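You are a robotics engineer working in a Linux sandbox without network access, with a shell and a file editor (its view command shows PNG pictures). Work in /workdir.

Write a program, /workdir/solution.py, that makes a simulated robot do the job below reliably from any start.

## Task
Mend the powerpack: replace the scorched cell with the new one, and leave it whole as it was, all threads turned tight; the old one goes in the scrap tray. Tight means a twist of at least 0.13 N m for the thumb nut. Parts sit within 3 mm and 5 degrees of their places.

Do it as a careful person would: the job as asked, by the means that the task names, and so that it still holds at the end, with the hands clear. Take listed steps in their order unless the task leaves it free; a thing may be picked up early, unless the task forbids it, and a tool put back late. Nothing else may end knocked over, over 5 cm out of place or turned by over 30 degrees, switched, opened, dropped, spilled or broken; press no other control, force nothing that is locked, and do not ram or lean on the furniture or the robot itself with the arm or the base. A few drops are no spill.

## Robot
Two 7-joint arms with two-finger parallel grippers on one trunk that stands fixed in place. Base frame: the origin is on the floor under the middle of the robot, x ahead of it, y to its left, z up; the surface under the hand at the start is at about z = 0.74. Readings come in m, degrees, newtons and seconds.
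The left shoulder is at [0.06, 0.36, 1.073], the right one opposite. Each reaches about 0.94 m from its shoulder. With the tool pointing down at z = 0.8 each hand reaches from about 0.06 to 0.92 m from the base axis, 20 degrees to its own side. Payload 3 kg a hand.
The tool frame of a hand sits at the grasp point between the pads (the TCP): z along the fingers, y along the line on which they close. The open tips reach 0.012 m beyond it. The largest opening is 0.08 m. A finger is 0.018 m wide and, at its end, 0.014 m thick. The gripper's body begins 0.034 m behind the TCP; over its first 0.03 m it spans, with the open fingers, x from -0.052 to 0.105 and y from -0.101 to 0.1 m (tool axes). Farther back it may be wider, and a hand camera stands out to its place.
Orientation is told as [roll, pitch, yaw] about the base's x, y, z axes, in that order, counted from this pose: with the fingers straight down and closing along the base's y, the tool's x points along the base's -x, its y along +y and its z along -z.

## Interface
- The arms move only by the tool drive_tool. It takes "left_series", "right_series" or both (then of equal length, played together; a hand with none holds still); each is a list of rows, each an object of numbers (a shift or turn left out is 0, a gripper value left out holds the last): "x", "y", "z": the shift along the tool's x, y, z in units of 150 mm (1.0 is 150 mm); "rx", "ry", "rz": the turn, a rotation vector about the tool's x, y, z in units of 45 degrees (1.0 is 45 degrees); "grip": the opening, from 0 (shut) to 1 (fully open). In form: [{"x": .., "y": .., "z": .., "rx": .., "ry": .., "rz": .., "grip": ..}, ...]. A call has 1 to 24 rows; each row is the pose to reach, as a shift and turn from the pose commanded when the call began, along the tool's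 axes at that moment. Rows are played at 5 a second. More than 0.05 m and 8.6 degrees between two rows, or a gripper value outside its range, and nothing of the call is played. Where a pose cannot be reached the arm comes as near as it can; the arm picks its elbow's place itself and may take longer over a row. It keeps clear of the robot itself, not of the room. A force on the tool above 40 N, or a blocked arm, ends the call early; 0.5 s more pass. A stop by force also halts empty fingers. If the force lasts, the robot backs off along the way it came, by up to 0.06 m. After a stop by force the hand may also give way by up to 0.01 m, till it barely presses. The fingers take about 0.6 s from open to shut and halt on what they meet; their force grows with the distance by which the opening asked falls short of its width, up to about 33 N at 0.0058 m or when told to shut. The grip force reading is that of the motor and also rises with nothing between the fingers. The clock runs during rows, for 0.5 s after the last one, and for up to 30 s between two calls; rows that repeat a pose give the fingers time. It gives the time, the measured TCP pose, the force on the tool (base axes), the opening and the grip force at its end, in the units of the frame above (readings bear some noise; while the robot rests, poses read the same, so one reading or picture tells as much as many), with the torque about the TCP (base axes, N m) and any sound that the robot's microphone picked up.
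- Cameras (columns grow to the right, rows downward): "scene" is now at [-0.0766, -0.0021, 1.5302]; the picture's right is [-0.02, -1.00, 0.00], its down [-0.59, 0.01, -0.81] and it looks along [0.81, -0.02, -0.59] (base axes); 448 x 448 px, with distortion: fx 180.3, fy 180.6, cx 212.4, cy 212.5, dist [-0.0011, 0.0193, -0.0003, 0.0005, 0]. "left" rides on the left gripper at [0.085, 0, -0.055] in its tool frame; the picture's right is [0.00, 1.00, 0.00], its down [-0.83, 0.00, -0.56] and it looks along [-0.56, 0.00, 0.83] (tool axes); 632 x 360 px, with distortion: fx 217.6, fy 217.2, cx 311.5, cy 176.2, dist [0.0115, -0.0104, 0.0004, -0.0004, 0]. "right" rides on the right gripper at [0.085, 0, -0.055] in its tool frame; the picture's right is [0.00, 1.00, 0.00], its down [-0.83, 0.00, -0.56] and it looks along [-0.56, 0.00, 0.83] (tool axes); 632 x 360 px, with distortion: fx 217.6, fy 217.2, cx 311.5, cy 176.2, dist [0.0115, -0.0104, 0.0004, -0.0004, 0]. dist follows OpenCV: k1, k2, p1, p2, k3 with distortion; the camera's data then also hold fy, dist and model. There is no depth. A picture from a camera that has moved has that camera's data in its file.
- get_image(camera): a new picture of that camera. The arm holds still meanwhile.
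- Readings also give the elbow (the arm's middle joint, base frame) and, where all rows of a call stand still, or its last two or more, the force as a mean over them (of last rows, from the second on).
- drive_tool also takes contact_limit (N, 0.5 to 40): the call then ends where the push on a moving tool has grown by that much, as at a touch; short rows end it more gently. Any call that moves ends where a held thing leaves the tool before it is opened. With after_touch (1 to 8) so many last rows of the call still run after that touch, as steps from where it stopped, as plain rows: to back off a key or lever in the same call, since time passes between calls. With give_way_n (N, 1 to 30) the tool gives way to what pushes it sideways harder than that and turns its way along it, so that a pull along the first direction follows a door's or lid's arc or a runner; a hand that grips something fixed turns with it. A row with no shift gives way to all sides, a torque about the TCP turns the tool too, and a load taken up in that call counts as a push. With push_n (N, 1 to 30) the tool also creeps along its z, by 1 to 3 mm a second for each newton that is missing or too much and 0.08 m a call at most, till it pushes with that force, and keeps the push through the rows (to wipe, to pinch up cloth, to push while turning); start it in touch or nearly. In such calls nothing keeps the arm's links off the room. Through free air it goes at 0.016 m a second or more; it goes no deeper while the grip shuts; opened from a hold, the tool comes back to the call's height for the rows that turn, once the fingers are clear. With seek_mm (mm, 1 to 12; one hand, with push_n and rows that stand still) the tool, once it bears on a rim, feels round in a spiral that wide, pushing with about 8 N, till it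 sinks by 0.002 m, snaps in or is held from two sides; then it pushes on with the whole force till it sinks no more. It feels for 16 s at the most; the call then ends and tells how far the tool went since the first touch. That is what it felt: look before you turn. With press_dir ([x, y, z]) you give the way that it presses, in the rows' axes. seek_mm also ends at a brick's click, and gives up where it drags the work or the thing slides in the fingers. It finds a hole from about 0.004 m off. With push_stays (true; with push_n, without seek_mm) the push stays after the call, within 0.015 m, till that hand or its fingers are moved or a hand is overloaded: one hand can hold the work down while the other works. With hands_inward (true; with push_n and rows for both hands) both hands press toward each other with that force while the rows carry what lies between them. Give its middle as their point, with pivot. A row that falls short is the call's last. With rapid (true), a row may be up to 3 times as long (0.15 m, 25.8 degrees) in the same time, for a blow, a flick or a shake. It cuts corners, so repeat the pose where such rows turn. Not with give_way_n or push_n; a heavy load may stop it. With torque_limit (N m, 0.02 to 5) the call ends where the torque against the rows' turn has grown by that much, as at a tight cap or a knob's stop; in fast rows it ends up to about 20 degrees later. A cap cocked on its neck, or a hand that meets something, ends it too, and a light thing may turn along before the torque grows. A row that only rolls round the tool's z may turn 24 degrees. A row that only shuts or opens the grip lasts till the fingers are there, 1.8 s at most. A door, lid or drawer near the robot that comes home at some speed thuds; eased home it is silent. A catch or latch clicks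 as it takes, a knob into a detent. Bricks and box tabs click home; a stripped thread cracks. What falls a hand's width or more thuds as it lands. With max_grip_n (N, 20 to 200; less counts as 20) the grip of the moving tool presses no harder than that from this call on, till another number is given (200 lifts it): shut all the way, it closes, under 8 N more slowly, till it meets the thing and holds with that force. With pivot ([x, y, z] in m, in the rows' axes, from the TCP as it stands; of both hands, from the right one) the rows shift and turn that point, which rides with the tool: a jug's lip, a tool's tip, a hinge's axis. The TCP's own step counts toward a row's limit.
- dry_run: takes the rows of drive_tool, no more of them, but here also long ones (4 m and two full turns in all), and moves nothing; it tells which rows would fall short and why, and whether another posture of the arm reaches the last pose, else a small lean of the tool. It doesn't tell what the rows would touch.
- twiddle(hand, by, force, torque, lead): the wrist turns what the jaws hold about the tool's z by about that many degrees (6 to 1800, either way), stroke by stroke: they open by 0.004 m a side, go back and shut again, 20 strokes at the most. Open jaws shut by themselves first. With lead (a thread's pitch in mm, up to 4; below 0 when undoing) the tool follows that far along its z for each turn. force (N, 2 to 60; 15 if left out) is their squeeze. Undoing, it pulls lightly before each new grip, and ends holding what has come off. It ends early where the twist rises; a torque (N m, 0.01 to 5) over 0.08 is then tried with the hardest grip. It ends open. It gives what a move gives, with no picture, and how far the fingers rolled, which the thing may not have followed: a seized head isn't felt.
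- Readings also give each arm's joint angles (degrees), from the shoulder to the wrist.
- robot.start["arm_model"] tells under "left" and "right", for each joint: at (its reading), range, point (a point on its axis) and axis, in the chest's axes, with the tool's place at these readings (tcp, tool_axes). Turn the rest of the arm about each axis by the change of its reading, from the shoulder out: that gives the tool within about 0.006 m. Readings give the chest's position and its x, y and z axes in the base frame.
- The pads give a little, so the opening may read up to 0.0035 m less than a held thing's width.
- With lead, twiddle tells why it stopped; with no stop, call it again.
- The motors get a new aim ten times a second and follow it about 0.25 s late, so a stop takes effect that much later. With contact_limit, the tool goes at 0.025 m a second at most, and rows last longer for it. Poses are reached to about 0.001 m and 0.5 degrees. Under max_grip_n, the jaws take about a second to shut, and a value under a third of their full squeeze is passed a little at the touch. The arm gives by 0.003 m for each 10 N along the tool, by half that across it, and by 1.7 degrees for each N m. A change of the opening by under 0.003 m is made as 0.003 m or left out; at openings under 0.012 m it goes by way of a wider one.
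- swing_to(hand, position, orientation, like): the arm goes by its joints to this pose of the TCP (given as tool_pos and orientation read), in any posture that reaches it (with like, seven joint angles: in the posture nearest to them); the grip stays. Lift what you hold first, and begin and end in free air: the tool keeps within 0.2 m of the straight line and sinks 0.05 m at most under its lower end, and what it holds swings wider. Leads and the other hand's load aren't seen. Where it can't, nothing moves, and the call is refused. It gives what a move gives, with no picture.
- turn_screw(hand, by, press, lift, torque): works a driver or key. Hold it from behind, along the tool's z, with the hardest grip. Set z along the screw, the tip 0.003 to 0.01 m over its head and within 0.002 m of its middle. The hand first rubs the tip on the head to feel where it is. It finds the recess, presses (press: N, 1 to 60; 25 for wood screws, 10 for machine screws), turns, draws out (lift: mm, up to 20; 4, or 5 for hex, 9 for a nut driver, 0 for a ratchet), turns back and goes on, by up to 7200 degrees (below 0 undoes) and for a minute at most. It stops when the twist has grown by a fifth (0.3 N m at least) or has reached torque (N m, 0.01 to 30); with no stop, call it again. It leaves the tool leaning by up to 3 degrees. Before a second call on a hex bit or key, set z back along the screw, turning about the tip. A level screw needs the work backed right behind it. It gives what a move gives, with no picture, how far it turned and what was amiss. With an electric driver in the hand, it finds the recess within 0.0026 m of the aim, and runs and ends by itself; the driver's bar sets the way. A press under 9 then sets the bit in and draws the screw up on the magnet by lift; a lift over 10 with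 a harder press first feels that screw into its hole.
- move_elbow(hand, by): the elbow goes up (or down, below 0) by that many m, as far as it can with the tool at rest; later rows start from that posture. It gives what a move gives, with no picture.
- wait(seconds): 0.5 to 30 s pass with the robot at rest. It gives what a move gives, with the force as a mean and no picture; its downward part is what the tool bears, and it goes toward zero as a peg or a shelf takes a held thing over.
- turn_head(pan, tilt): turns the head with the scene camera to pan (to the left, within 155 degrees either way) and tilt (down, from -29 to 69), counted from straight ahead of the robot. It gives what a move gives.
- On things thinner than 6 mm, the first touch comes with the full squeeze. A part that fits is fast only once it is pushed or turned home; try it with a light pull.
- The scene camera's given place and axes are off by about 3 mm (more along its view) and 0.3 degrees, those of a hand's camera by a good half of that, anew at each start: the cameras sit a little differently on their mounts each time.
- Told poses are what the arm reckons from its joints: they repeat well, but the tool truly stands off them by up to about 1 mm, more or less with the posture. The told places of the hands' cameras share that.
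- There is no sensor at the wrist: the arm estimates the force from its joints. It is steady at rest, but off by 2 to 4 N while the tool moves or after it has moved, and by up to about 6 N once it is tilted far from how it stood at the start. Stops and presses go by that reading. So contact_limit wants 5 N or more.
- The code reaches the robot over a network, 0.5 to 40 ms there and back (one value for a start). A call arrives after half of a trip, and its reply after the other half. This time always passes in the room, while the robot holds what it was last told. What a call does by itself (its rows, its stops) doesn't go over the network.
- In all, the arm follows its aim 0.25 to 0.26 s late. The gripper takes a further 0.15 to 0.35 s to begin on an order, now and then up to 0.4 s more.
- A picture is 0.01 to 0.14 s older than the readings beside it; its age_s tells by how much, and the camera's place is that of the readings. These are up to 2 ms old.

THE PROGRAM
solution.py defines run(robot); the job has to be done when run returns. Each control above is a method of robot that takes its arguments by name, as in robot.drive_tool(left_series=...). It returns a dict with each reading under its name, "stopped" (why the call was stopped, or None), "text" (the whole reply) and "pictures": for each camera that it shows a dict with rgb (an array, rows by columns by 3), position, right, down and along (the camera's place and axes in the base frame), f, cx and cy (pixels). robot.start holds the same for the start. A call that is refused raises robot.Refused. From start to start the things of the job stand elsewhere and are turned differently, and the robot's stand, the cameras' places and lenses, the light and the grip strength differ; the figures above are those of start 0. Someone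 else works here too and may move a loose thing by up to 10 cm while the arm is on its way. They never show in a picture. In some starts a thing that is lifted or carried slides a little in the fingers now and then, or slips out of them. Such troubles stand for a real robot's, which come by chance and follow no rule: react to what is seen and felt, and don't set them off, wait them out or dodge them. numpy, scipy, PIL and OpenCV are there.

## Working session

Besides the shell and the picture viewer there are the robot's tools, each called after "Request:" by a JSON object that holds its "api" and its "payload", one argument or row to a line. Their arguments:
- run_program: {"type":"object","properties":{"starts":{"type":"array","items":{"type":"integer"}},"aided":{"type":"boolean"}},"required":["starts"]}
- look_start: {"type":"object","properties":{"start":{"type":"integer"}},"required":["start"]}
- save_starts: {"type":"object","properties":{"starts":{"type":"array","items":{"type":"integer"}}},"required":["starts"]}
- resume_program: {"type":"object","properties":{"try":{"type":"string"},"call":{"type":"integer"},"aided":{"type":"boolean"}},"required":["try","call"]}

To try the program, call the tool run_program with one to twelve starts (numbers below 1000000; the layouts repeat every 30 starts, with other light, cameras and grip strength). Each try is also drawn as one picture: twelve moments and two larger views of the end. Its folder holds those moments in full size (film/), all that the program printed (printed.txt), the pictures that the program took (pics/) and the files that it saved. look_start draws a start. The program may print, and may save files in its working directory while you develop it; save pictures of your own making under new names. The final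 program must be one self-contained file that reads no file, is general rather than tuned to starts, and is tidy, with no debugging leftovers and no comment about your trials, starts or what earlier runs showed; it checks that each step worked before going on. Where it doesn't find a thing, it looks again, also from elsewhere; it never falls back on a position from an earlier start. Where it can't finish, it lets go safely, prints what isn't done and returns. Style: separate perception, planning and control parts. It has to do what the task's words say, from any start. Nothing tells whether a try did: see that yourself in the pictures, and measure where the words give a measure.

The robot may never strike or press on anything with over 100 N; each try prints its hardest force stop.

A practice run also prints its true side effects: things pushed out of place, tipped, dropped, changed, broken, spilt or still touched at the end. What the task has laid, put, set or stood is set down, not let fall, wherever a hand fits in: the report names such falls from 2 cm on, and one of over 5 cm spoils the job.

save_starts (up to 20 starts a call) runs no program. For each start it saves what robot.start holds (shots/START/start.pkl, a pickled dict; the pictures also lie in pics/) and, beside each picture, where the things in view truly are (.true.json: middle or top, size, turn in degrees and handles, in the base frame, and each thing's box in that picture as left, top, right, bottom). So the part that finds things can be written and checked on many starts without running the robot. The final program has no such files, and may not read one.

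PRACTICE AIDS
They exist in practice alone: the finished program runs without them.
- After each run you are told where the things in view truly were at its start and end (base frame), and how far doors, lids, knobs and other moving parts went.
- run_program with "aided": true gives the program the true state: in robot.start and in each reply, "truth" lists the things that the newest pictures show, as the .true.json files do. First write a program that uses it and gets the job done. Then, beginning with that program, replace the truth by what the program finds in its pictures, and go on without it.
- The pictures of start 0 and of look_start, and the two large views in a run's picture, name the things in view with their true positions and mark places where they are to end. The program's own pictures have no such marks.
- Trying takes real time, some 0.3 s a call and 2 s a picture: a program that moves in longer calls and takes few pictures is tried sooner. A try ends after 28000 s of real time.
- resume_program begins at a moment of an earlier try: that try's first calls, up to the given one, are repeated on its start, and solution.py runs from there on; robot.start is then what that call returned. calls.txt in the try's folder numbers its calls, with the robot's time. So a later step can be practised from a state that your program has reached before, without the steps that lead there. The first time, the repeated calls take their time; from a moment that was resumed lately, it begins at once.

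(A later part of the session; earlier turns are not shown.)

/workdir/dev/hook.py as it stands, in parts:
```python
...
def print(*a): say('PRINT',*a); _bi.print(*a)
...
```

```bash
cd /workdir; grep -n "DROP\|LANDED\|PRINT\|out of reach" runs/053_start74/trace.txt runs/053_start82/trace.txt | cut -c1-230 | head -40; sed -n 376,392p runs/053_start74/calls.txt | cut -c1-300; python3 -c "
import json
for r in ('053_start74','053_start82','053_start80','053_start71'):
    L=json.load(open(f'runs/{r}/log.json'))
    print(r)
    for e in L[::4]+L[-3:]: print(' ',e['n'],e['side'],[round(x,3) for x in e['pose']],e['joints'])
" | cut -c1-200 | head -80
```

```text
runs/053_start74/trace.txt:20: 493.9 PRINT While trying to take the second thumb nut off: the thumb nut has left the fingers.
runs/053_start74/trace.txt:53: 630.3 DROP lid #171 [416.7 172.1 903.7 | 0.1 -0.0 0.3] ['move', 'move_level', 'rise', 'travel', 'look_from']
runs/053_start74/trace.txt:54: 632.9 PRINT While trying to put the frame back: the lid has left the fingers.
runs/053_start74/trace.txt:55: 635.9 LANDED #176 [('frame', [0.414, 0.171, 0.744], 0, -179.0), ('t lid', [0.417, 0.174, 0.756], 0, -179.0)]
runs/053_start74/trace.txt:81: 739.2 DROP lid #249 [423.4 267.8 764.5 | -0.0 0.0 1.4] ['move', 'move_level', 'lift', 'pick_up', 'g']
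runs/053_start74/trace.txt:82: 740.8 PRINT While trying to put the lid back: the right hand did not get to its place (the held thing left the tool).
runs/053_start74/trace.txt:83: 742.5 LANDED #252 [('frame', [0.563, -0.045, 0.81], 0, -89.0), ('t lid', [0.425, 0.267, 0.862], 0, -179.0)]
runs/053_start74/trace.txt:123:1217.2   #383 ['left hand out of reach, approached as far as the arm can: row 1 (row 1: the arm would meet the other arm; short by 0.023 m and 0.0 degrees)']
runs/053_start74/trace.txt:124:1223.2 PRINT While trying to tighten the first thumb nut: the left hand did not get to its place (out of reach).
runs/053_start74/trace.txt:127:1242.2   #397 ['left hand out of reach, approached as far as the arm can: row 1 (row 1: the arm would meet the other arm; short by 0.026 m and 0.0 degrees)']
runs/053_start74/trace.txt:128:1248.2 PRINT While trying to tighten the first thumb nut: the left hand did not get to its place (out of reach).
runs/053_start74/trace.txt:131:1267.4   #411 ['left hand out of reach, approached as far as the arm can: row 1 (row 1: the arm would meet the other arm; short by 0.025 m and 0.0 degrees)']
runs/053_start74/trace.txt:132:1273.5 PRINT While trying to tighten the first thumb nut: the left hand did not get to its place (out of reach).
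runs/053_start74/trace.txt:135:1292.4   #425 ['left hand out of reach, approached as far as the arm can: row 1 (row 1: the arm would meet the other arm; short by 0.026 m and 0.0 degrees)']
runs/053_start74/trace.txt:136:1298.4 PRINT While trying to tighten the first thumb nut: the left hand did not get to its place (out of reach).
runs/053_start74/trace.txt:139:1317.5   #439 ['left hand out of reach, approached as far as the arm can: row 1 (row 1: the arm would meet the other arm; short by 0.027 m and 0.0 degrees)']
runs/053_start74/trace.txt:140:1323.6 PRINT While trying to tighten the first thumb nut: the left hand did not get to its place (out of reach).
runs/053_start74/trace.txt:143:1343.0   #453 ['left hand out of reach, approached as far as the arm can: row 1 (row 1: the arm would meet the other arm; short by 0.025 m and 0.0 degrees)']
runs/053_start74/trace.txt:144:1349.1 PRINT While trying to tighten the first thumb nut: the left hand did not get to its place (out of reach).
runs/053_start74/trace.txt:147:1367.6   #467 ['left hand out of reach, approached as far as the arm can: row 1 (row 1: the arm would meet the other arm; short by 0.024 m and 0.0 degrees)']
runs/053_start74/trace.txt:148:1373.6 PRINT While trying to tighten the first thumb nut: the left hand did not get to its place (out of reach).
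runs/053_start74/trace.txt:151:1394.2   #483 ['left hand out of reach, approached as far as the arm can: row 1 (row 1: the arm would meet the other arm; short by 0.024 m and 0.0 degrees)']
runs/053_start74/trace.txt:152:1400.3 PRINT While trying to tighten the first thumb nut: the left hand did not get to its place (out of reach).
runs/053_start74/trace.txt:154:1405.8 PRINT Stopped: too many tries to tighten the first thumb nut.
runs/053_start74/trace.txt:155:1412.5 PRINT Not done: tighten the first thumb nut; tighten the second thumb nut; see that the scorched cell is still in the tray.
runs/053_start82/trace.txt:33: 561.5 DROP frame #120 [530.1 -2.3 878.1 | 0.1 0.1 90.1] ['move', 'travel', 'set_down', 'g', 'park']
runs/053_start82/trace.txt:34: 564.1 PRINT While trying to take the frame off: the frame has left the fingers.
runs/053_start82/trace.txt:35: 568.3 LANDED #125 [('frame', [0.477, -0.037, 0.76], 163, -141.0), ('t lid', [0.361, 0.124, 0.747], 0, -90.0)]
runs/053_start82/trace.txt:50: 643.1 DROP scorched cell #174 [560.8 -105.5 925.2 | 0.0 0.0 89.8] ['move', 'move_level', 'rise', 'travel', 'look_from']
runs/053_start82/trace.txt:51: 645.7 PRINT While trying to put the scorched cell in the tray: the scorched cell has left the fingers.
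runs/053_start82/trace.txt:66: 700.6 DROP new cell #214 [490.5 12.3 815.0 | 0.0 0.0 105.0] ['move', 'move_level', 'lift', 'pick_up', 'g']
runs/053_start82/trace.txt:67: 701.7 PRINT While trying to put the new cell in: the right hand did not get to its place (the held thing left the tool).
runs/053_start82/trace.txt:87: 806.7 LANDED #280 [(' cell', [0.561, -0.106, 0.781], 0, -86.0)]
runs/053_start82/trace.txt:132:1318.8   #433 ['left hand out of reach, approached as far as the arm can: row 16 (row 16: the arm would meet the other arm; short by 0.009 m and 1.0 degrees)']
runs/053_start82/trace.txt:133:1324.2 PRINT While trying to tighten the first thumb nut: the left hand did not get to its place (out of reach).
runs/053_start82/trace.txt:136:1345.2   #448 ['left hand out of reach, approached as far as the arm can: row 1 (row 1: the arm would meet the other arm; short by 0.034 m and 0.0 degrees)']
runs/053_start82/trace.txt:137:1351.6 PRINT While trying to tighten the first thumb nut: the left hand did not get to its place (out of reach).
runs/053_start82/trace.txt:140:1372.8   #464 ['left hand out of reach, approached as far as the arm can: row 1 (row 1: the arm would meet the other arm; short by 0.034 m and 0.0 degrees)']
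runs/053_start82/trace.txt:141:1379.0 PRINT While trying to tighten the first thumb nut: the left hand did not get to its place (out of reach).
runs/053_start82/trace.txt:144:1398.3   #478 ['left hand out of reach, approached as far as the arm can: row 1 (row 1: the arm would meet the other arm; short by 0.036 m and 0.0 degrees)']
376 1207.0 s drive_tool
377 1208.1 s drive_tool
378 1209.0 s drive_tool
379 1209.9 s drive_tool
380 1210.8 s drive_tool
381 1212.7 s drive_tool
382 1216.5 s drive_tool
383 1217.2 s drive_tool
384 1217.9 s drive_tool
385 1218.6 s drive_tool
386 1219.5 s drive_tool
387 1223.2 s drive_tool
388 1224.1 s drive_tool
389 1225.2 s drive_tool
390 1228.8 s drive_tool
391 1228.8 s get_image
392 1234.0 s drive_tool
053_start74
  5 right [0.4, -0.1, 1.06, 0.0, 0.0, 0.0] [17.8, -21.1, 18.6, 141.5, 7.7, 58.8, 31.2]
  15 right [0.543, -0.045, 0.97, 0.0, 0.2, 179.6] [2.0, 13.5, 32.2, 119.3, -9.6, 49.4, -139.9]
  27 right [0.573, -0.045, 0.92, 0.0, 0.0, 0.3] [27.3, 20.0, 4.4, 115.3, -2.1, 44.7, 32.7]
  57 right [0.573, -0.045, 0.92, -0.2, 0.3, 0.1] [-87.0, -47.0, 109.9, 111.5, 51.5, 61.4, -0.4]
  85 right [0.402, 0.081, 0.826, -0.1, -0.1, 90.0] [-66.1, -50.4, 117.4, 120.7, 61.9, 50.7, -76.6]
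  110 right [0.573, -0.045, 0.92, 0.0, 0.1, 0.2] [-83.6, -56.1, 103.1, 110.9, 60.7, 68.1, -4.9]
  131 right [0.479, -0.03, 0.91, -0.4, 0.0, 90.1] [-69.1, -39.4, 105.1, 127.0, 49.7, 52.9, -85.2]
  151 right [0.562, -0.057, 0.928, 0.1, -0.1, 90.8] [-85.1, -42.8, 109.3, 115.3, 48.6, 59.0, -90.7]
  179 right [0.416, 0.173, 0.96, -0.1, -0.4, 90.1] [-68.1, -45.8, 111.9, 102.1, 47.1, 65.7, -61.8]
  196 right [0.42, 0.044, 0.903, 0.1, 0.1, 1.4] [-57.8, -53.3, 100.4, 123.9, 62.3, 63.1, 7.1]
  215 right [0.413, 0.172, 0.844, 0.1, -0.1, 0.6] [-68.4, -62.1, 113.7, 102.6, 65.0, 63.3, 20.3]
  242 right [0.424, 0.269, 0.843, 0.1, 0.2, 1.3] [-79.6, -69.8, 117.2, 77.6, 62.9, 69.9, 31.3]
  266 right [0.574, -0.045, 0.92, 0.1, 0.3, 0.8] [-84.6, -53.9, 104.9, 110.7, 58.6, 66.6, -4.5]
  292 right [0.442, -0.045, 0.881, 0.3, -0.1, 0.2] [-61.3, -47.9, 101.2, 133.6, 62.4, 55.4, -2.2]
  311 right [0.563, -0.108, 0.879, 0.1, 0.1, 90.2] [-95.1, -36.4, 120.2, 121.8, 44.1, 47.4, -92.7]
  345 right [0.563, 0.019, 0.879, 0.1, 0.0, 89.8] [-96.5, -42.2, 128.1, 107.0, 42.1, 52.2, -78.5]
  405 right [0.572, -0.043, 0.92, -0.2, -0.2, 0.0] [-85.1, -50.7, 107.0, 111.4, 55.3, 63.6, -1.9]
  461 right [0.572, -0.044, 0.92, -0.1, -0.2, 0.2] [-85.0, -50.9, 106.8, 111.4, 55.7, 63.8, -2.4]
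  461 right [0.572, -0.044, 0.92, -0.1, -0.2, 0.2] [-85.0, -50.9, 106.8, 111.4, 55.7, 63.8, -2.4]
  475 right [0.572, -0.043, 0.92, 0.1, -0.2, 0.2] [-84.7, -51.4, 106.4, 111.4, 56.4, 64.1, -2.7]
  491 right [0.572, -0.043, 0.92, 0.1, -0.2, 0.3] [-84.8, -51.1, 106.5, 111.6, 56.1, 63.9, -2.8]
053_start82
  5 right [0.4, -0.1, 1.06, -0.1, 0.1, 0.1] [15.6, -21.2, 20.7, 141.4, 8.5, 59.0, 30.5]
  15 right [0.545, -0.092, 0.969, 0.0, 0.1, 180.2] [-1.6, 9.4, 31.1, 124.3, -6.6, 47.7, -146.7]
  27 right [0.572, -0.094, 0.92, 0.0, 0.0, 0.2] [21.8, 16.4, 5.7, 120.9, -2.4, 42.9, 28.8]
  56 right [0.572, -0.095, 0.92, -0.1, 0.2, 0.2] [-87.2, -43.6, 108.4, 117.3, 50.1, 58.5, -5.0]
  85 right [0.573, -0.095, 0.92, -0.1, 0.1, 0.2] [-83.7, -54.3, 101.4, 116.2, 60.2, 66.3, -10.1]
  108 right [0.571, -0.094, 0.92, 0.0, -0.2, -0.1] [-83.7, -52.3, 102.3, 116.9, 58.8, 64.5, -9.1]
  132 right [0.477, -0.036, 0.87, 0.2, -0.1, 90.0] [-76.9, -36.4, 115.3, 128.5, 48.7, 45.8, -85.0]
  164 right [0.57, -0.094, 0.921, -0.2, 0.1, -0.2] [-83.7, -52.0, 102.4, 116.7, 58.2, 64.8, -8.6]
  200 right [0.466, -0.107, 0.91, -0.1, -0.1, 90.1] [-64.7, -29.9, 98.3, 138.5, 43.5, 45.7, -88.8]
  217 right [0.49, 0.011, 0.927, 0.1, 0.1, 105.1] [-75.4, -34.9, 112.3, 120.1, 41.2, 53.3, -91.6]
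  235 right [0.343, -0.095, 0.863, -0.1, 0.2, 90.0] [-40.0, -21.3, 91.5, 155.7, 43.6, 31.4, -77.5]
  262 right [0.475, 0.212, 0.844, -0.1, 0.1, 128.8] [-94.9, -52.6, 140.0, 86.3, 38.2, 55.4, -94.8]
  310 right [0.431, -0.092, 0.904, 0.1, 0.0, 89.7] [-71.0, -4.4, 107.6, 145.3, 7.7, 33.7, -59.5]
  337 right [0.431, -0.093, 0.904, 0.2, -0.1, 89.8] [-65.6, -7.1, 102.6, 145.1, 12.7, 34.2, -63.3]
  354 right [0.38, -0.209, 0.814, -0.2, 0.2, 89.8] [-38.9, 10.6, 55.0, 161.7, -37.1, 14.9, -38.0]
  387 right [0.376, -0.021, 0.814, -0.1, -0.1, 90.2] [-76.5, -27.4, 130.0, 140.7, 46.9, 28.9, -76.3]
  426 right [0.574, -0.092, 0.92, -0.1, -0.2, 0.1] [-85.9, -46.9, 106.2, 116.8, 53.4, 60.4, -6.4]
  485 right [0.573, -0.092, 0.92, -0.1, 0.0, 0.2] [-85.6, -47.4, 105.8, 116.8, 53.8, 61.0, -6.7]
  541 right [0.572, -0.093, 0.92, 0.0, -0.4, 0.0] [-85.3, -47.4, 105.6, 117.1, 54.2, 60.7, -6.7]
  514 right [0.573, -0.092, 0.92, -0.1, 0.0, 0.2] [-85.6, -47.4, 105.8, 116.8, 54.0, 61.0, -6.7]
  527 right [0.572, -0.093, 0.921, 0.0, -0.2, 0.3] [-85.4, -47.3, 105.6, 117.0, 54.0, 60.8, -6.9]
  541 right [0.572, -0.093, 0.92, 0.0, -0.4, 0.0] [-85.3, -47.4, 105.6, 117.1, 54.2, 60.7, -6.7]
053_start80
  5 right [0.4, -0.101, 1.06, 0.0, 0.0, -0.1] [14.4, -21.6, 21.8, 141.5, 9.2, 59.0, 30.1]
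  15 right [0.547, -0.045, 0.97, 0.0, 0.0, 179.7] [-3.4, 15.2, 37.7, 118.4, -12.1, 50.1, -138.5]
  27 right [0.574, -0.045, 0.92, 0.0, 0.1, -0.2] [24.1, 20.2, 7.6, 115.2, -3.6, 44.9, 34.1]
  57 right [0.574, -0.046, 0.92, 0.2, 0.1, 0.1] [13.6, 20.9, 18.6, 115.3, -9.0, 45.1, 37.2]
  86 right [0.464, -0.075, 0.827, -0.1, -0.2, 90.0] [10.7, 19.0, 22.3, 138.0, -16.7, 25.1, -43.0]
  122 right [0.356, 0.084, 0.858, 0.0, 0.2, 89.3] [25.5, 20.6, 29.7, 130.1, -18.7, 33.4, -19.9]
  145 right [0.456, 0.096, 0.855, 0.1, -0.1, 89.8] [23.5, 30.0, 26.1, 115.0, -20.0, 39.3, -27.6]
  178 right [0.585, -0.192, 0.848, 0.1, -0.6, 90.1] [-2.9, 22.5, 19.8, 127.0, -12.9, 32.3, -63.6]
  194 right [0.667, -0.09, 0.863, 0.1, 0.0, 59.9] [7.4, 36.4, 18.5, 100.3, -15.1, 45.7, -26.7]
  219 right [0.456, 0.096, 0.844, -0.3, 0.1, 89.7] [22.6, 31.7, 27.0, 114.7, -22.9, 38.7, -25.5]
  244 right [0.356, 0.083, 0.842, 0.0, 0.0, 89.4] [25.8, 22.9, 29.0, 130.1, -21.1, 31.4, -18.4]
  267 right [0.571, -0.045, 0.92, 0.1, -0.1, -0.4] [21.0, 20.1, 11.1, 115.7, -5.3, 44.6, 35.7]
  290 right [0.369, -0.091, 0.814, -0.1, -0.2, 90.2] [13.7, 11.7, 23.7, 153.6, -16.9, 16.1, -36.9]
  321 right [0.464, -0.074, 0.814, 0.0, 0.2, 14.9] [44.2, 19.6, -8.0, 137.7, 7.1, 23.1, 15.3]
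  366 right [0.574, -0.045, 0.919, -0.1, 0.2, -0.6] [29.6, 20.2, 2.1, 115.0, -1.0, 45.1, 32.8]
  427 right [0.585, -0.194, 0.91, 0.1, 0.1, -1.2] [14.5, 13.7, 3.1, 126.8, -0.9, 39.6, 19.4]
  425 right [0.585, -0.193, 0.91, 0.1, 0.1, -1.2] [14.6, 13.8, 3.1, 126.6, -1.0, 39.7, 19.5]
  427 right [0.585, -0.194, 0.91, 0.1, 0.1, -1.2] [14.5, 13.7, 3.1, 126.8, -0.9, 39.6, 19.4]
  430 right [0.573, -0.044, 0.92, -0.1, 0.1, -1.8] [24.5, 20.2, 7.3, 115.2, -3.6, 45.0, 35.8]
053_start71
  5 right [0.4, -0.1, 1.06, 0.0, 0.0, -0.1] [20.2, -20.8, 16.3, 141.5, 6.7, 58.7, 32.0]
  15 right [0.544, 0.055, 0.97, 0.2, 0.1, 180.1] [7.9, 25.6, 36.6, 104.7, -18.5, 55.7, -127.8]
  27 right [0.574, 0.055, 0.92, -0.1, -0.2, -0.1] [35.5, 28.9, 3.9, 101.1, -2.8, 50.0, 40.8]
  59 right [0.573, 0.055, 0.92, 0.1, 0.1, -0.1] [29.3, 29.3, 10.8, 101.0, -6.7, 50.3, 43.1]
  90 right [0.435, -0.003, 0.827, 0.1, -0.1, 89.9] [23.2, 21.4, 18.9, 133.2, -14.7, 27.2, -35.9]
  115 right [0.569, 0.054, 0.921, 0.3, -0.3, -3.0] [34.9, 27.9, 4.7, 102.6, -2.9, 49.2, 43.9]
  138 right [0.585, -0.093, 0.91, 0.1, 0.2, 89.9] [9.0, 20.1, 18.5, 118.4, -9.4, 43.0, -56.6]
  156 right [0.559, 0.043, 0.928, -0.2, 0.1, 87.2] [21.9, 26.4, 18.8, 105.6, -11.1, 49.8, -41.1]
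  182 right [0.361, 0.197, 0.96, -0.3, 0.2, 89.8] [40.0, 23.0, 23.7, 106.4, -11.8, 52.9, -20.5]
  196 right [0.492, 0.19, 0.904, -0.1, 0.0, 87.2] [35.9, 38.6, 19.4, 90.0, -14.9, 54.0, -26.9]
  215 right [0.36, 0.197, 0.844, -0.1, 0.0, 86.8] [43.5, 33.9, 19.2, 108.3, -16.6, 40.4, -14.4]
  240 right [0.456, 0.212, 0.842, -0.2, 0.1, 87.1] [40.4, 43.5, 17.8, 91.3, -16.8, 47.8, -22.1]
  263 right [0.57, 0.054, 0.919, -0.2, -0.1, -2.4] [37.8, 28.4, 1.5, 101.9, -1.2, 49.8, 42.3]
  296 right [0.57, 0.053, 0.92, 0.1, 0.0, -2.7] [48.2, 28.6, -10.2, 102.1, 6.5, 49.8, 37.7]
```

```bash
cd /workdir; python3 -c "
import pickle
s=pickle.load(open('shots/0/start.pkl','rb'))
import pprint; pprint.pprint(s['arm_model'],width=200)
"; grep -h "out of reach" runs/05[0-3]*/trace.txt | sed 's/.*#[0-9]* //' | sed 's/[0-9.]\+//g' | sort | uniq -c
```

```text
{'left': {'at': [16.67, 22.98, 3.59, 97.09, -1.64, 59.96, 20.8],
          'axis': [[0.0, 0.0, -1.0], [0.2869, 0.958, 0.0], [-0.3739, 0.112, -0.9207], [0.3416, 0.9395, -0.0245], [-0.8095, 0.3074, 0.5003], [0.3552, 0.9348, 0.0003], [-0.0005, -0.0001, 1.0]],
          'point': [[0.06, 0.36, 0.0], [0.06, 0.36, 0.0], [0.1782, 0.3246, 0.2909], [0.2493, 0.2979, 0.2588], [0.5995, 0.1674, 0.1381], [0.5995, 0.1674, 0.1381], [0.6818, 0.1362, 0.0311]],
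          'range': [[-164.0, 164.0], [-99.0, 99.0], [-164.0, 164.0], [6.0, 174.0], [-164.0, 164.0], [-33.0, 179.0], [-209.0, 119.0]],
          'slides': [False, False, False, False, False, False, False],
          'tcp': [0.6819, 0.1362, -0.0689],
          'tool_axes': [[-1.0, 0.0001, -0.0005], [0.0001, 1.0, 0.0001], [0.0005, 0.0001, -1.0]]},
 'right': {'at': [3.01, 2.09, -0.34, 118.86, 0.02, 59.04, 2.67],
           'axis': [[0.0, 0.0, 1.0], [-0.0525, 0.9986, 0.0], [0.0364, 0.0019, 0.9993], [-0.0466, 0.9989, -0.0002], [0.8567, 0.0399, -0.5143], [-0.0465, 0.9989, 0.0], [0.0002, 0.0001, -1.0]],
           'point': [[0.06, -0.36, 0.0], [0.06, -0.36, 0.0], [0.0715, -0.3594, 0.3158], [0.1539, -0.3556, 0.3128], [0.5252, -0.3382, 0.1861], [0.5252, -0.3382, 0.1861], [0.6131, -0.3341, 0.0791]],
           'range': [[-164.0, 164.0], [-99.0, 99.0], [-164.0, 164.0], [6.0, 174.0], [-164.0, 164.0], [-33.0, 179.0], [-209.0, 119.0]],
           'slides': [False, False, False, False, False, False, False],
           'tcp': [0.6131, -0.3341, -0.0209],
           'tool_axes': [[-1.0, 0.0002, -0.0002], [0.0002, 1.0, 0.0001], [0.0002, 0.0001, -1.0]]}}
      1   PRINT While trying to put the frame back: the right hand did not get to its place (out of reach)
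      1   PRINT While trying to put the new cell in: the right hand did not get to its place (out of reach)
      7   PRINT While trying to see how the work stands: the right hand did not get to its place (out of reach)
      1  PRINT While trying to put the new cell in: the left hand did not get to its place (out of reach)
      2  PRINT While trying to see how the work stands: the left hand did not get to its place (out of reach)
     16  PRINT While trying to tighten the first thumb nut: the left hand did not get to its place (out of reach)
      3 ['left hand out of reach, approached as far as the arm can: row  (row : joint  at its end ( is at the shoulder); short by  m and  degrees)']
     16 ['left hand out of reach, approached as far as the arm can: row  (row : the arm would meet the other arm; short by  m and  degrees)']
      9 ['right hand out of reach, approached as far as the arm can: row  (row : the arm is stretched; short by  m and  degrees)']
      1 ['right hand out of reach, approached as far as the arm can: row  (row : the arm would meet the other arm; short by  m and  degrees)']
```

```bash
cd /workdir; python3 -c "
import json,glob
for r in sorted(glob.glob('runs/05[0-3]_*')):
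    try: L=json.load(open(f'{r}/log.json'))
    except: continue
    R=[e for e in L if e['side']=='right']
    j3=[e['joints'][2] for e in R]
    first=next((e['n'] for e in R if abs(e['joints'][2])>70),None)
    print(r[5:],len(R),'j3 range',min(j3),max(j3),'first',first,'last',R[-1]['joints'])
"; grep -n "DROP\|LANDED\|PRINT\|out of reach\|STOP" runs/053_start85/trace.txt runs/053_start79/trace.txt | cut -c1-230
```

```text
050_start12 12 j3 range 15.5 52.8 first None last [16.3, 20.8, 16.0, 115.2, -8.3, 45.1, 37.4]
050_start21 12 j3 range 14.3 52.8 first None last [30.5, 29.2, 16.4, 101.9, -10.1, 50.6, 51.2]
050_start4 12 j3 range 11.9 48.4 first None last [22.7, 31.2, 11.9, 98.0, -8.2, 51.7, 38.6]
050_start7 19 j3 range -24.4 30.5 first None last [35.5, -19.8, 1.9, 141.5, 0.8, 58.4, 37.0]
051_start0 28 j3 range 10.5 49.0 first None last [15.4, 23.2, 10.5, 110.8, -5.8, 46.5, 29.7]
051_start61 28 j3 range 12.9 49.8 first None last [19.1, 20.3, 12.9, 115.5, -6.2, 44.8, 36.4]
051_start7 28 j3 range 11.1 51.0 first None last [23.3, 31.2, 11.1, 97.9, -7.3, 51.6, 37.3]
051_start72 28 j3 range 7.5 38.5 first None last [22.6, 20.2, 9.4, 115.2, -4.6, 44.9, 34.2]
051_start83 28 j3 range 6.6 43.7 first None last [36.0, 34.5, 7.4, 91.9, -5.2, 53.8, 45.0]
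051_start94 28 j3 range 10.8 52.4 first None last [23.6, 31.1, 10.8, 98.1, -6.9, 51.5, 36.9]
052_start60 59 j3 range -9.5 57.0 first None last [2.0, 25.2, 24.8, 110.3, -13.9, 47.3, 35.3]
052_start62 65 j3 range -3.3 52.2 first None last [6.0, 29.0, 25.9, 104.6, -16.1, 50.0, 40.8]
052_start63 88 j3 range 10.9 144.0 first 68 last [-79.6, -49.5, 111.2, 106.9, 52.7, 63.3, 10.7]
052_start65 67 j3 range -4.6 53.1 first None last [33.7, 29.0, 5.8, 101.0, -3.7, 50.2, 42.0]
052_start66 62 j3 range -13.4 58.9 first None last [30.6, 18.1, 7.9, 118.3, -3.3, 43.6, 41.0]
052_start67 58 j3 range -27.9 49.9 first None last [27.0, 30.4, 6.8, 98.7, -4.7, 51.0, 35.1]
052_start68 51 j3 range -3.4 55.3 first None last [34.4, 29.1, 5.2, 100.8, -3.9, 50.2, 41.5]
052_start69 59 j3 range -16.8 58.7 first None last [29.5, 18.4, 8.9, 117.9, -4.1, 43.9, 42.6]
052_start70 52 j3 range -15.2 58.4 first None last [29.1, 18.4, 9.3, 118.1, -4.3, 43.7, 41.4]
052_start73 51 j3 range -8.5 59.0 first None last [32.6, 18.1, 5.8, 118.3, -2.7, 43.8, 39.7]
052_start75 59 j3 range -7.7 56.7 first None last [-1.1, 18.7, 29.1, 120.5, -13.5, 43.7, 36.2]
052_start77 63 j3 range -12.4 54.7 first None last [6.4, 22.2, 26.3, 115.0, -13.5, 45.9, 42.3]
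053_start63 67 j3 range -2.3 142.8 first 241 last [-102.3, -49.6, 128.1, 61.1, 37.1, 84.5, -56.2]
053_start64 51 j3 range -1.9 49.4 first None last [30.6, 37.7, 13.0, 97.8, -11.2, 45.7, -41.3]
053_start71 63 j3 range -10.2 52.9 first None last [33.9, 28.5, 5.5, 101.9, -3.5, 49.5, 41.6]
053_start74 71 j3 range 3.6 132.1 first 57 last [-84.8, -51.1, 106.5, 111.6, 56.1, 63.9, -2.8]
053_start76 29 j3 range 10.4 65.2 first None last [42.1, 50.0, 32.7, 79.0, -36.0, 103.3, -8.9]
053_start78 77 j3 range -26.8 56.4 first None last [35.2, 23.1, 7.2, 110.6, -4.0, 46.7, 44.5]
053_start79 199 j3 range -51.2 51.3 first None last [37.4, 34.5, 5.7, 91.7, -4.0, 54.1, 44.0]
053_start80 62 j3 range -10.2 54.0 first None last [24.5, 20.2, 7.3, 115.2, -3.6, 45.0, 35.8]
053_start81 57 j3 range -24.0 48.7 first None last [39.1, 28.2, 6.8, 102.3, -4.1, 49.8, 46.7]
053_start82 71 j3 range 5.0 140.0 first 56 last [-85.3, -47.4, 105.6, 117.1, 54.2, 60.7, -6.7]
053_start84 65 j3 range -19.1 58.3 first None last [28.9, 18.1, 9.7, 118.5, -4.4, 43.8, 41.7]
053_start85 77 j3 range -53.7 49.8 first None last [28.8, 30.9, 4.7, 97.8, -3.2, 51.7, 35.8]
runs/053_start85/trace.txt:9: 267.0 DROP thumb nut #45 [534.2 -81.6 878.9 | 0.2 0.0 185.3] ['move', 'travel', 'set_down', 'g', 'park']
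runs/053_start85/trace.txt:10: 269.2 PRINT While trying to take the first thumb nut off: the thumb nut has left the fingers.
runs/053_start85/trace.txt:11: 276.3 LANDED #51 [('b nut', [0.611, 0.067, 0.836], 0, -89.0), ('b nut', [0.546, -0.079, 0.746], 0, 19.0)]
runs/053_start85/trace.txt:47: 593.8 DROP new cell #149 [517.0 172.7 883.5 | -0.1 0.1 90.0] ['move', 'move_level', 'rise', 'travel', 'look_from']
runs/053_start85/trace.txt:48: 596.0 PRINT While trying to put the new cell in: the new cell has left the fingers.
runs/053_start85/trace.txt:49: 600.0 LANDED #154 [(' cell', [0.541, 0.195, 0.749], 90, 132.0)]
runs/053_start85/trace.txt:67: 684.9   #201 ['right hand out of reach, approached as far as the arm can: row 16 (row 16: the arm is stretched; short by 0.003 m and 6.0 degrees)']
runs/053_start85/trace.txt:68: 685.8   #202 ['right hand out of reach, approached as far as the arm can: row 1 (row 1: the arm is stretched; short by 0.002 m and 4.0 degrees)']
runs/053_start85/trace.txt:69: 685.8 PRINT While trying to put the new cell in: the right hand did not get to its place (out of reach).
runs/053_start85/trace.txt:71: 686.8   #204 ['right hand out of reach, approached as far as the arm can: row 1 (row 1: the arm is stretched; short by 0.002 m and 6.0 degrees)']
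runs/053_start85/trace.txt:72: 686.8 PRINT While trying to see how the work stands: the right hand did not get to its place (out of reach).
runs/053_start85/trace.txt:74: 687.8   #206 ['right hand out of reach, approached as far as the arm can: row 1 (row 1: the arm is stretched; short by 0.002 m and 5.0 degrees)']
runs/053_start85/trace.txt:75: 687.8 PRINT While trying to see how the work stands: the right hand did not get to its place (out of reach).
runs/053_start85/trace.txt:77: 688.8   #208 ['right hand out of reach, approached as far as the arm can: row 1 (row 1: the arm is stretched; short by 0.003 m and 6.0 degrees)']
runs/053_start85/trace.txt:78: 688.8 PRINT While trying to see how the work stands: the right hand did not get to its place (out of reach).
runs/053_start85/trace.txt:80: 690.6   #211 ['right hand out of reach, approached as far as the arm can: row 1 (row 1: the arm is stretched; short by 0.002 m and 5.0 degrees)']
runs/053_start85/trace.txt:81: 690.6 PRINT While trying to see how the work stands: the right hand did not get to its place (out of reach).
runs/053_start85/trace.txt:83: 691.4   #213 ['right hand out of reach, approached as far as the arm can: row 1 (row 1: the arm is stretched; short by 0.003 m and 6.0 degrees)']
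runs/053_start85/trace.txt:84: 691.4 PRINT While trying to see how the work stands: the right hand did not get to its place (out of reach).
runs/053_start85/trace.txt:86: 692.4   #215 ['right hand out of reach, approached as far as the arm can: row 1 (row 1: the arm is stretched; short by 0.003 m and 3.0 degrees)']
runs/053_start85/trace.txt:87: 692.4 PRINT While trying to see how the work stands: the right hand did not get to its place (out of reach).
runs/053_start85/trace.txt:89: 693.3   #217 ['right hand out of reach, approached as far as the arm can: row 1 (row 1: the arm is stretched; short by 0.003 m and 4.0 degrees)']
runs/053_start85/trace.txt:90: 693.3 PRINT While trying to see how the work stands: the right hand did not get to its place (out of reach).
runs/053_start85/trace.txt:107: 772.5 DROP lid #271 [408.4 -67.2 838.4 | 0.0 0.0 91.2] ['move', 'move_level', 'rise', 'travel', 'look_from']
runs/053_start85/trace.txt:108: 774.9 PRINT While trying to put the frame back: the lid has left the fingers.
runs/053_start85/trace.txt:109: 780.2 LANDED #277 [('frame', [0.409, -0.067, 0.744], 0, -89.0), ('t lid', [0.408, -0.067, 0.756], 0, -89.0)]
runs/053_start85/trace.txt:171:1442.2 PRINT The powerpack is mended.
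runs/053_start79/trace.txt:20: 490.3 DROP thumb nut #69 [502.5 118.3 878.9 | 0.1 0.1 231.1] ['move', 'travel', 'set_down', 'g', 'park']
runs/053_start79/trace.txt:21: 492.6 PRINT While trying to take the second thumb nut off: the thumb nut has left the fingers.
runs/053_start79/trace.txt:22: 500.9 LANDED #75 [('b nut', [0.518, 0.131, 0.746], 0, 60.0), ('b nut', [0.42, 0.107, 0.746], 0, 180.0)]
runs/053_start79/trace.txt:37: 545.6 PRINT While trying to put the thumb nut on a free place: the thumb nut lay where the fingers could not grip it.
runs/053_start79/trace.txt:48: 598.8 PRINT While trying to put the thumb nut on a free place: the thumb nut is not seen in one place.
runs/053_start79/trace.txt:74: 756.1 DROP lid #206 [472.0 184.9 879.3 | -0.0 0.0 91.4] ['move', 'travel', 'set_down', 'g', 'park']
runs/053_start79/trace.txt:75: 758.9 PRINT While trying to take the lid off: the lid has left the fingers.
runs/053_start79/trace.txt:76: 763.0 LANDED #211 [('frame', [0.474, 0.166, 0.745], 0, -101.0), ('t lid', [0.432, 0.181, 0.753], 6, -127.0)]
runs/053_start79/trace.txt:134:1051.4 DROP new cell #399 [536.0 136.1 927.6 | 0.0 0.0 -90.0] ['move', 'travel', 'set_down', 'g', 'park']
runs/053_start79/trace.txt:135:1053.9 PRINT While trying to put the new cell in: the new cell has left the fingers.
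runs/053_start79/trace.txt:136:1065.1 LANDED #406 [(' cell', [0.705, 0.173, 0.749], 90, -22.0)]
runs/053_start79/trace.txt:141:1087.7 PRINT While trying to see how the work stands: the left hand met something on the way down.
runs/053_start79/trace.txt:148:1143.6   #442 ['left hand out of reach, approached as far as the arm can: row 15 (row 15: joint 1 at its end (1 is at the shoulder); short by 0.017 m and 5.0 degrees)']
runs/053_start79/trace.txt:149:1143.6 PRINT While trying to put the new cell in: the left hand did not get to its place (out of reach).
runs/053_start79/trace.txt:151:1147.4   #444 ['left hand out of reach, approached as far as the arm can: row 1 (row 1: joint 1 at its end (1 is at the shoulder); short by 0.003 m and 3.0 degrees)']
runs/053_start79/trace.txt:152:1147.4 PRINT While trying to see how the work stands: the left hand did not get to its place (out of reach).
runs/053_start79/trace.txt:154:1151.5   #446 ['left hand out of reach, approached as far as the arm can: row 2 (row 2: joint 1 at its end (1 is at the shoulder); short by 0.003 m and 3.0 degrees)']
runs/053_start79/trace.txt:155:1151.5 PRINT While trying to see how the work stands: the left hand did not get to its place (out of reach).
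runs/053_start79/trace.txt:210:1441.7 PRINT While trying to screw the first thumb nut on: the thumb nut lay where the fingers could not grip it.
runs/053_start79/trace.txt:233:1557.2 PRINT While trying to put the thumb nut on a free place: the thumb nut lay where the fingers could not grip it.
runs/053_start79/trace.txt:259:1703.9 PRINT While trying to put the thumb nut on a free place: the thumb nut lay where the fingers could not grip it.
runs/053_start79/trace.txt:270:1761.3   #769 STOP drive_tool stopped in row 2 (left hand): the force on the tool passed its limit at 40 N (the readings are from after the stop); the commanded pose is now the mea [0.3499, -0.4997, 
runs/053_start79/trace.txt:273:1771.5 PRINT While trying to screw the first thumb nut on: the left hand did not get to its place (stopped in row 2 (left hand): the force on the tool passed its limit at 40 N (the readings are from 
runs/053_start79/trace.txt:286:1817.3 PRINT While trying to put the thumb nut on a free place: the thumb nut lay where the fingers could not grip it.
runs/053_start79/trace.txt:400:2851.0 PRINT The powerpack is mended.
```

```bash
cd /workdir; sed -n 1,24p runs/053_start74/trace.txt | cut -c1-220; echo; sed -n 1,16p runs/053_start82/trace.txt | cut -c1-220; echo; sed -n 45,100p runs/053_start85/trace.txt | cut -c1-200
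```

```text
  61.9   mount [0.0 -0.2 -1.3 | 0.1 -0.1 0.0] seat [0.0 0.0 75.0 | 0.0 -0.0 0.0]
  68.0   #27 pack [562.8 -44.6 740.0 | 0.0 0.0 90.0] lid {-1: 0.2, 1: -0.1} true [0.563, -0.045, 0.79] yaw -90.0 tilt 0
  68.0 #27 remove_nut -1
 142.3   #34 twiddle -1080.0 0.21 -> -880.0 [0.5623, -0.1086, 0.8468] [0.6, -0.3, -109.6] None
 215.5   #35 twiddle -1080.0 0.21 -> -900.0 [0.5608, -0.1096, 0.8483] [0.6, 0.1, -109.5] None
 261.4   #38 twiddle -1080.0 0.21 -> -540.0 [0.5614, -0.109, 0.8553] [0.6, 0.2, -109.4] it has come off its thread and is still held
 262.6   #39 take r 0.0198 [0.1 0.0 -14.0 | -0.0 -0.0 -0.0] hand 0 251
 264.8 #42 set_down [392.0 -128.0 740.0 | 0.0 0.0 180.0]
 272.2   #45 hold same [0.1 0.0 -14.0 | -0.0 -0.0 -0.0] centre [ 391.9 -128.6  786.3] true [0.392, -0.129, 0.785] yaw 9.0 tilt 1
 277.2   #48 touch 9.0 over 746.0 [392.1 -128.6 755.0 | -0.1 -0.1 180.2]
 281.4   #52 sight thumb nut True [391.7 -128.6 740.0 | 0.0 0.0 0.0] true [0.392, -0.129, 0.746] yaw 9.0 tilt 0
 290.3   #57 pack [562.0 -45.7 740.0 | 0.0 0.0 90.0] lid {1: -0.3} true [0.562, -0.046, 0.79] yaw -90.0 tilt 0
 290.3 #57 remove_nut 1
 364.9   #64 twiddle -1080.0 0.21 -> -840.0 [0.5617, 0.0178, 0.8458] [-0.1, 0.6, -149.6] None
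 438.6   #65 twiddle -1080.0 0.21 -> -900.0 [0.5609, 0.0176, 0.848] [-0.7, 1.1, -149.1] None
 484.5   #68 twiddle -1080.0 0.21 -> -540.0 [0.5629, 0.0184, 0.8541] [-0.4, 0.4, -149.4] it has come off its thread and is still held
 485.7   #69 take r 0.0201 [0.1 -0.0 -14.0 | 0.0 0.0 0.0] hand 0 211
 487.9 #72 set_down [400.0 80.0 740.0 | 0.0 0.0 180.0]
 492.8   #74 STOP drive_tool stopped in row 11 (right hand): the held thing left the tool; the commanded pose is now the measured one [0.4001, 0.0801, 0.828] [-1.3, -0.1, 2.7] 0.0102
 493.9 PRINT While trying to take the second thumb nut off: the thumb nut has left the fingers.
 502.4   #80 pack [562.6 -45.3 740.0 | 0.0 0.0 90.4] lid {} true [0.563, -0.045, 0.79] yaw -90.0 tilt 0
 502.4 #80 search thumb nut
 507.3   #83 sight thumb nut True [401.5 80.0 740.0 | 0.0 0.0 0.0] true [0.401, 0.08, 0.746] yaw 20.0 tilt 0
 510.0   #85 sight thumb nut True [401.5 80.4 740.0 | 0.0 0.0 0.0] true [0.401, 0.08, 0.746] yaw 20.0 tilt 0

  57.6   mount [-0.6 0.1 -1.1 | -0.1 0.3 -0.2] seat [0.0 0.0 75.0 | 0.0 -0.0 -0.0]
  65.8   #27 pack [562.5 -94.5 740.0 | 0.0 0.0 89.9] lid {-1: 0.0, 1: -0.1} true [0.563, -0.095, 0.79] yaw -90.0 tilt 0
  65.8 #27 remove_nut -1
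 139.1   #32 twiddle -1080.0 0.21 -> -880.0 [0.5616, -0.1587, 0.847] [0.3, -0.1, -109.4] None
 213.9   #35 twiddle -1080.0 0.21 -> -900.0 [0.5628, -0.159, 0.849] [0.1, 0.5, -108.7] None
 259.1   #38 twiddle -1080.0 0.21 -> -540.0 [0.5627, -0.1587, 0.8561] [0.1, 0.1, -108.6] it has come off its thread and is still held
 260.3   #39 take r 0.0199 [0.2 0.0 -14.5 | -0.0 0.0 0.0] hand 0 251
 262.5 #42 set_down [380.0 -208.0 740.0 | 0.0 0.0 120.0]
 271.3   #45 hold same [0.2 0.0 -14.5 | -0.0 0.0 0.0] centre [ 380.4 -208.7  786.1] true [0.381, -0.209, 0.785] yaw -57.0 tilt 0
 276.3   #48 touch 9.1 over 746.5 [380.0 -209.0 755.6 | 0.1 0.1 119.9]
 280.5   #52 sight thumb nut True [379.9 -209.1 740.0 | 0.0 0.0 0.0] true [0.38, -0.209, 0.746] yaw -57.0 tilt 0
 287.4   #56 pack [562.7 -95.9 740.0 | 0.0 0.0 90.2] lid {1: 0.1} true [0.563, -0.096, 0.79] yaw -90.0 tilt 0
 287.4 #56 remove_nut 1
 359.2   #61 twiddle -1080.0 0.21 -> -840.0 [0.5619, -0.0328, 0.8469] [-0.3, 0.4, -150.0] None
 434.2   #64 twiddle -1080.0 0.21 -> -900.0 [0.5609, -0.0318, 0.849] [-0.1, 0.5, -149.5] None
 479.8   #67 twiddle -1080.0 0.21 -> -540.0 [0.5608, -0.0321, 0.8553] [0.3, 0.7, -149.5] it has come off its thread and is still held

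 591.1   #147 take r 0.0171 [0.2 -0.0 -63.0 | -0.0 -0.2 -0.0] hand 0 90
 592.5 #148 seat [-11.3 0.0 8.0 | 0.0 0.0 0.0] 0.036 0.008
 593.8 DROP new cell #149 [517.0 172.7 883.5 | -0.1 0.1 90.0] ['move', 'move_level', 'rise', 'travel', 'look_from']
 596.0 PRINT While trying to put the new cell in: the new cell has left the fingers.
 600.0 LANDED #154 [(' cell', [0.541, 0.195, 0.749], 90, 132.0)]
 600.0   #154 pack [612.4 5.0 740.0 | 0.0 0.0 90.9] o-oo {} true [0.613, 0.005, 0.79] yaw -89.0 tilt 0
 600.0 #154 search new cell
 604.4   #157 sight new cell True [516.5 172.5 748.8 | 0.0 -90.0 221.7] true [0.541, 0.195, 0.749] yaw 132.0 tilt 90
 610.0   #161 sight new cell True [516.3 172.9 748.8 | 0.0 -90.0 221.8] true [0.541, 0.195, 0.749] yaw 132.0 tilt 90
 610.0 #161 clear_away new cell
 610.0 #161 pick_up new cell [0.0 0.0 0.0 | 0.0 0.0 0.0]
 617.3   #165 sight new cell True [517.0 172.6 748.8 | 0.0 -90.0 221.8] true [0.541, 0.195, 0.749] yaw 132.0 tilt 90
 622.9   #169 take r 0.0171 [-33.0 -0.0 -4.4 | -180.0 -89.8 -0.0] hand -0 42
 625.9 #172 set_down [516.0 152.0 748.8 | 0.0 -90.0 330.0]
 639.3   #177 touch 8.2 over 745.3 [487.1 168.9 753.5 | 0.1 -0.3 150.0]
 644.0   #181 sight new cell True [515.5 151.0 748.8 | 0.0 -90.0 330.0] true [0.487, 0.168, 0.749] yaw -120.0 tilt 90
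 651.1   #185 pack [612.2 5.0 740.0 | 0.0 0.0 91.0] o-oo {} true [0.613, 0.005, 0.79] yaw -89.0 tilt 0
 651.1 #185 insert_new
 651.1 #185 pick_up new cell None
 661.1   #189 sight new cell True [515.2 151.1 748.8 | 0.0 -90.0 330.1] true [0.487, 0.168, 0.749] yaw -120.0 tilt 90
 676.9   #196 take r 0.0171 [45.9 0.0 -23.9 | 0.0 -70.2 -0.0] hand -20 -30
 679.9 #199 set_down [516.0 124.0 739.0 | 0.0 -0.2 120.0]
 684.9   #201 ['right hand out of reach, approached as far as the arm can: row 16 (row 16: the arm is stretched; short by 0.003 m and 6.0 degrees)']
 685.8   #202 ['right hand out of reach, approached as far as the arm can: row 1 (row 1: the arm is stretched; short by 0.002 m and 4.0 degrees)']
 685.8 PRINT While trying to put the new cell in: the right hand did not get to its place (out of reach).
 685.8 #203 set_down [516.0 124.0 739.0 | 0.0 -0.2 120.0]
 686.8   #204 ['right hand out of reach, approached as far as the arm can: row 1 (row 1: the arm is stretched; short by 0.002 m and 6.0 degrees)']
 686.8 PRINT While trying to see how the work stands: the right hand did not get to its place (out of reach).
 686.8 #205 set_down [516.0 124.0 739.0 | 0.0 -0.2 120.0]
 687.8   #206 ['right hand out of reach, approached as far as the arm can: row 1 (row 1: the arm is stretched; short by 0.002 m and 5.0 degrees)']
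 687.8 PRINT While trying to see how the work stands: the right hand did not get to its place (out of reach).
 687.8 #207 set_down [516.0 124.0 739.0 | 0.0 -0.2 120.0]
 688.8   #208 ['right hand out of reach, approached as far as the arm can: row 1 (row 1: the arm is stretched; short by 0.003 m and 6.0 degrees)']
 688.8 PRINT While trying to see how the work stands: the right hand did not get to its place (out of reach).
 689.7 #210 set_down [516.0 124.0 739.0 | 0.0 -0.2 120.0]
 690.6   #211 ['right hand out of reach, approached as far as the arm can: row 1 (row 1: the arm is stretched; short by 0.002 m and 5.0 degrees)']
 690.6 PRINT While trying to see how the work stands: the right hand did not get to its place (out of reach).
 690.6 #212 set_down [516.0 124.0 739.0 | 0.0 -0.2 120.0]
 691.4   #213 ['right hand out of reach, approached as far as the arm can: row 1 (row 1: the arm is stretched; short by 0.003 m and 6.0 degrees)']
 691.4 PRINT While trying to see how the work stands: the right hand did not get to its place (out of reach).
 691.4 #214 set_down [516.0 124.0 739.0 | 0.0 -0.2 120.0]
 692.4   #215 ['right hand out of reach, approached as far as the arm can: row 1 (row 1: the arm is stretched; short by 0.003 m and 3.0 degrees)']
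 692.4 PRINT While trying to see how the work stands: the right hand did not get to its place (out of reach).
 692.4 #216 set_down [516.0 124.0 739.0 | 0.0 -0.2 120.0]
 693.3   #217 ['right hand out of reach, approached as far as the arm can: row 1 (row 1: the arm is stretched; short by 0.003 m and 4.0 degrees)']
 693.3 PRINT While trying to see how the work stands: the right hand did not get to its place (out of reach).
 693.3 #218 set_down [516.0 124.0 739.0 | 0.0 -0.2 120.0]
 704.8   #223 touch 9.9 over 782.4 [512.4 129.7 792.3 | 0.2 70.2 120.4]
 714.5   #230 sight new cell True [516.0 123.4 740.0 | 0.0 0.0 0.0] true [0.516, 0.124, 0.773] yaw -36.0 tilt 0
 720.8   #234 pack [612.1 5.3 740.0 | 0.0 0.0 91.0] o-oo {} true [0.613, 0.005, 0.79] yaw -89.0 tilt 0
 720.8 #234 insert_new
 720.8 #234 pick_up new cell None
 726.9   #238 sight new cell True [515.8 123.8 740.0 | 0.0 0.0 0.0] true [0.516, 0.124, 0.773] yaw -36.0 tilt 0
 734.5   #244 take r 0.0171 [-0.2 -0.0 -62.3 | 0.0 0.2 0.0] hand -0 90
 735.9 #245 seat [-11.3 0.0 8.0 | 0.0 0.0 0.0] 0.036 0.008
 742.0   #251 hold same [-0.2 -0.0 -62.3 | 0.0 0.2 0.0] centre [612.   -5.9 897.5] true [0.612, -0.006, 0.898] yaw -35.0 tilt 1
```

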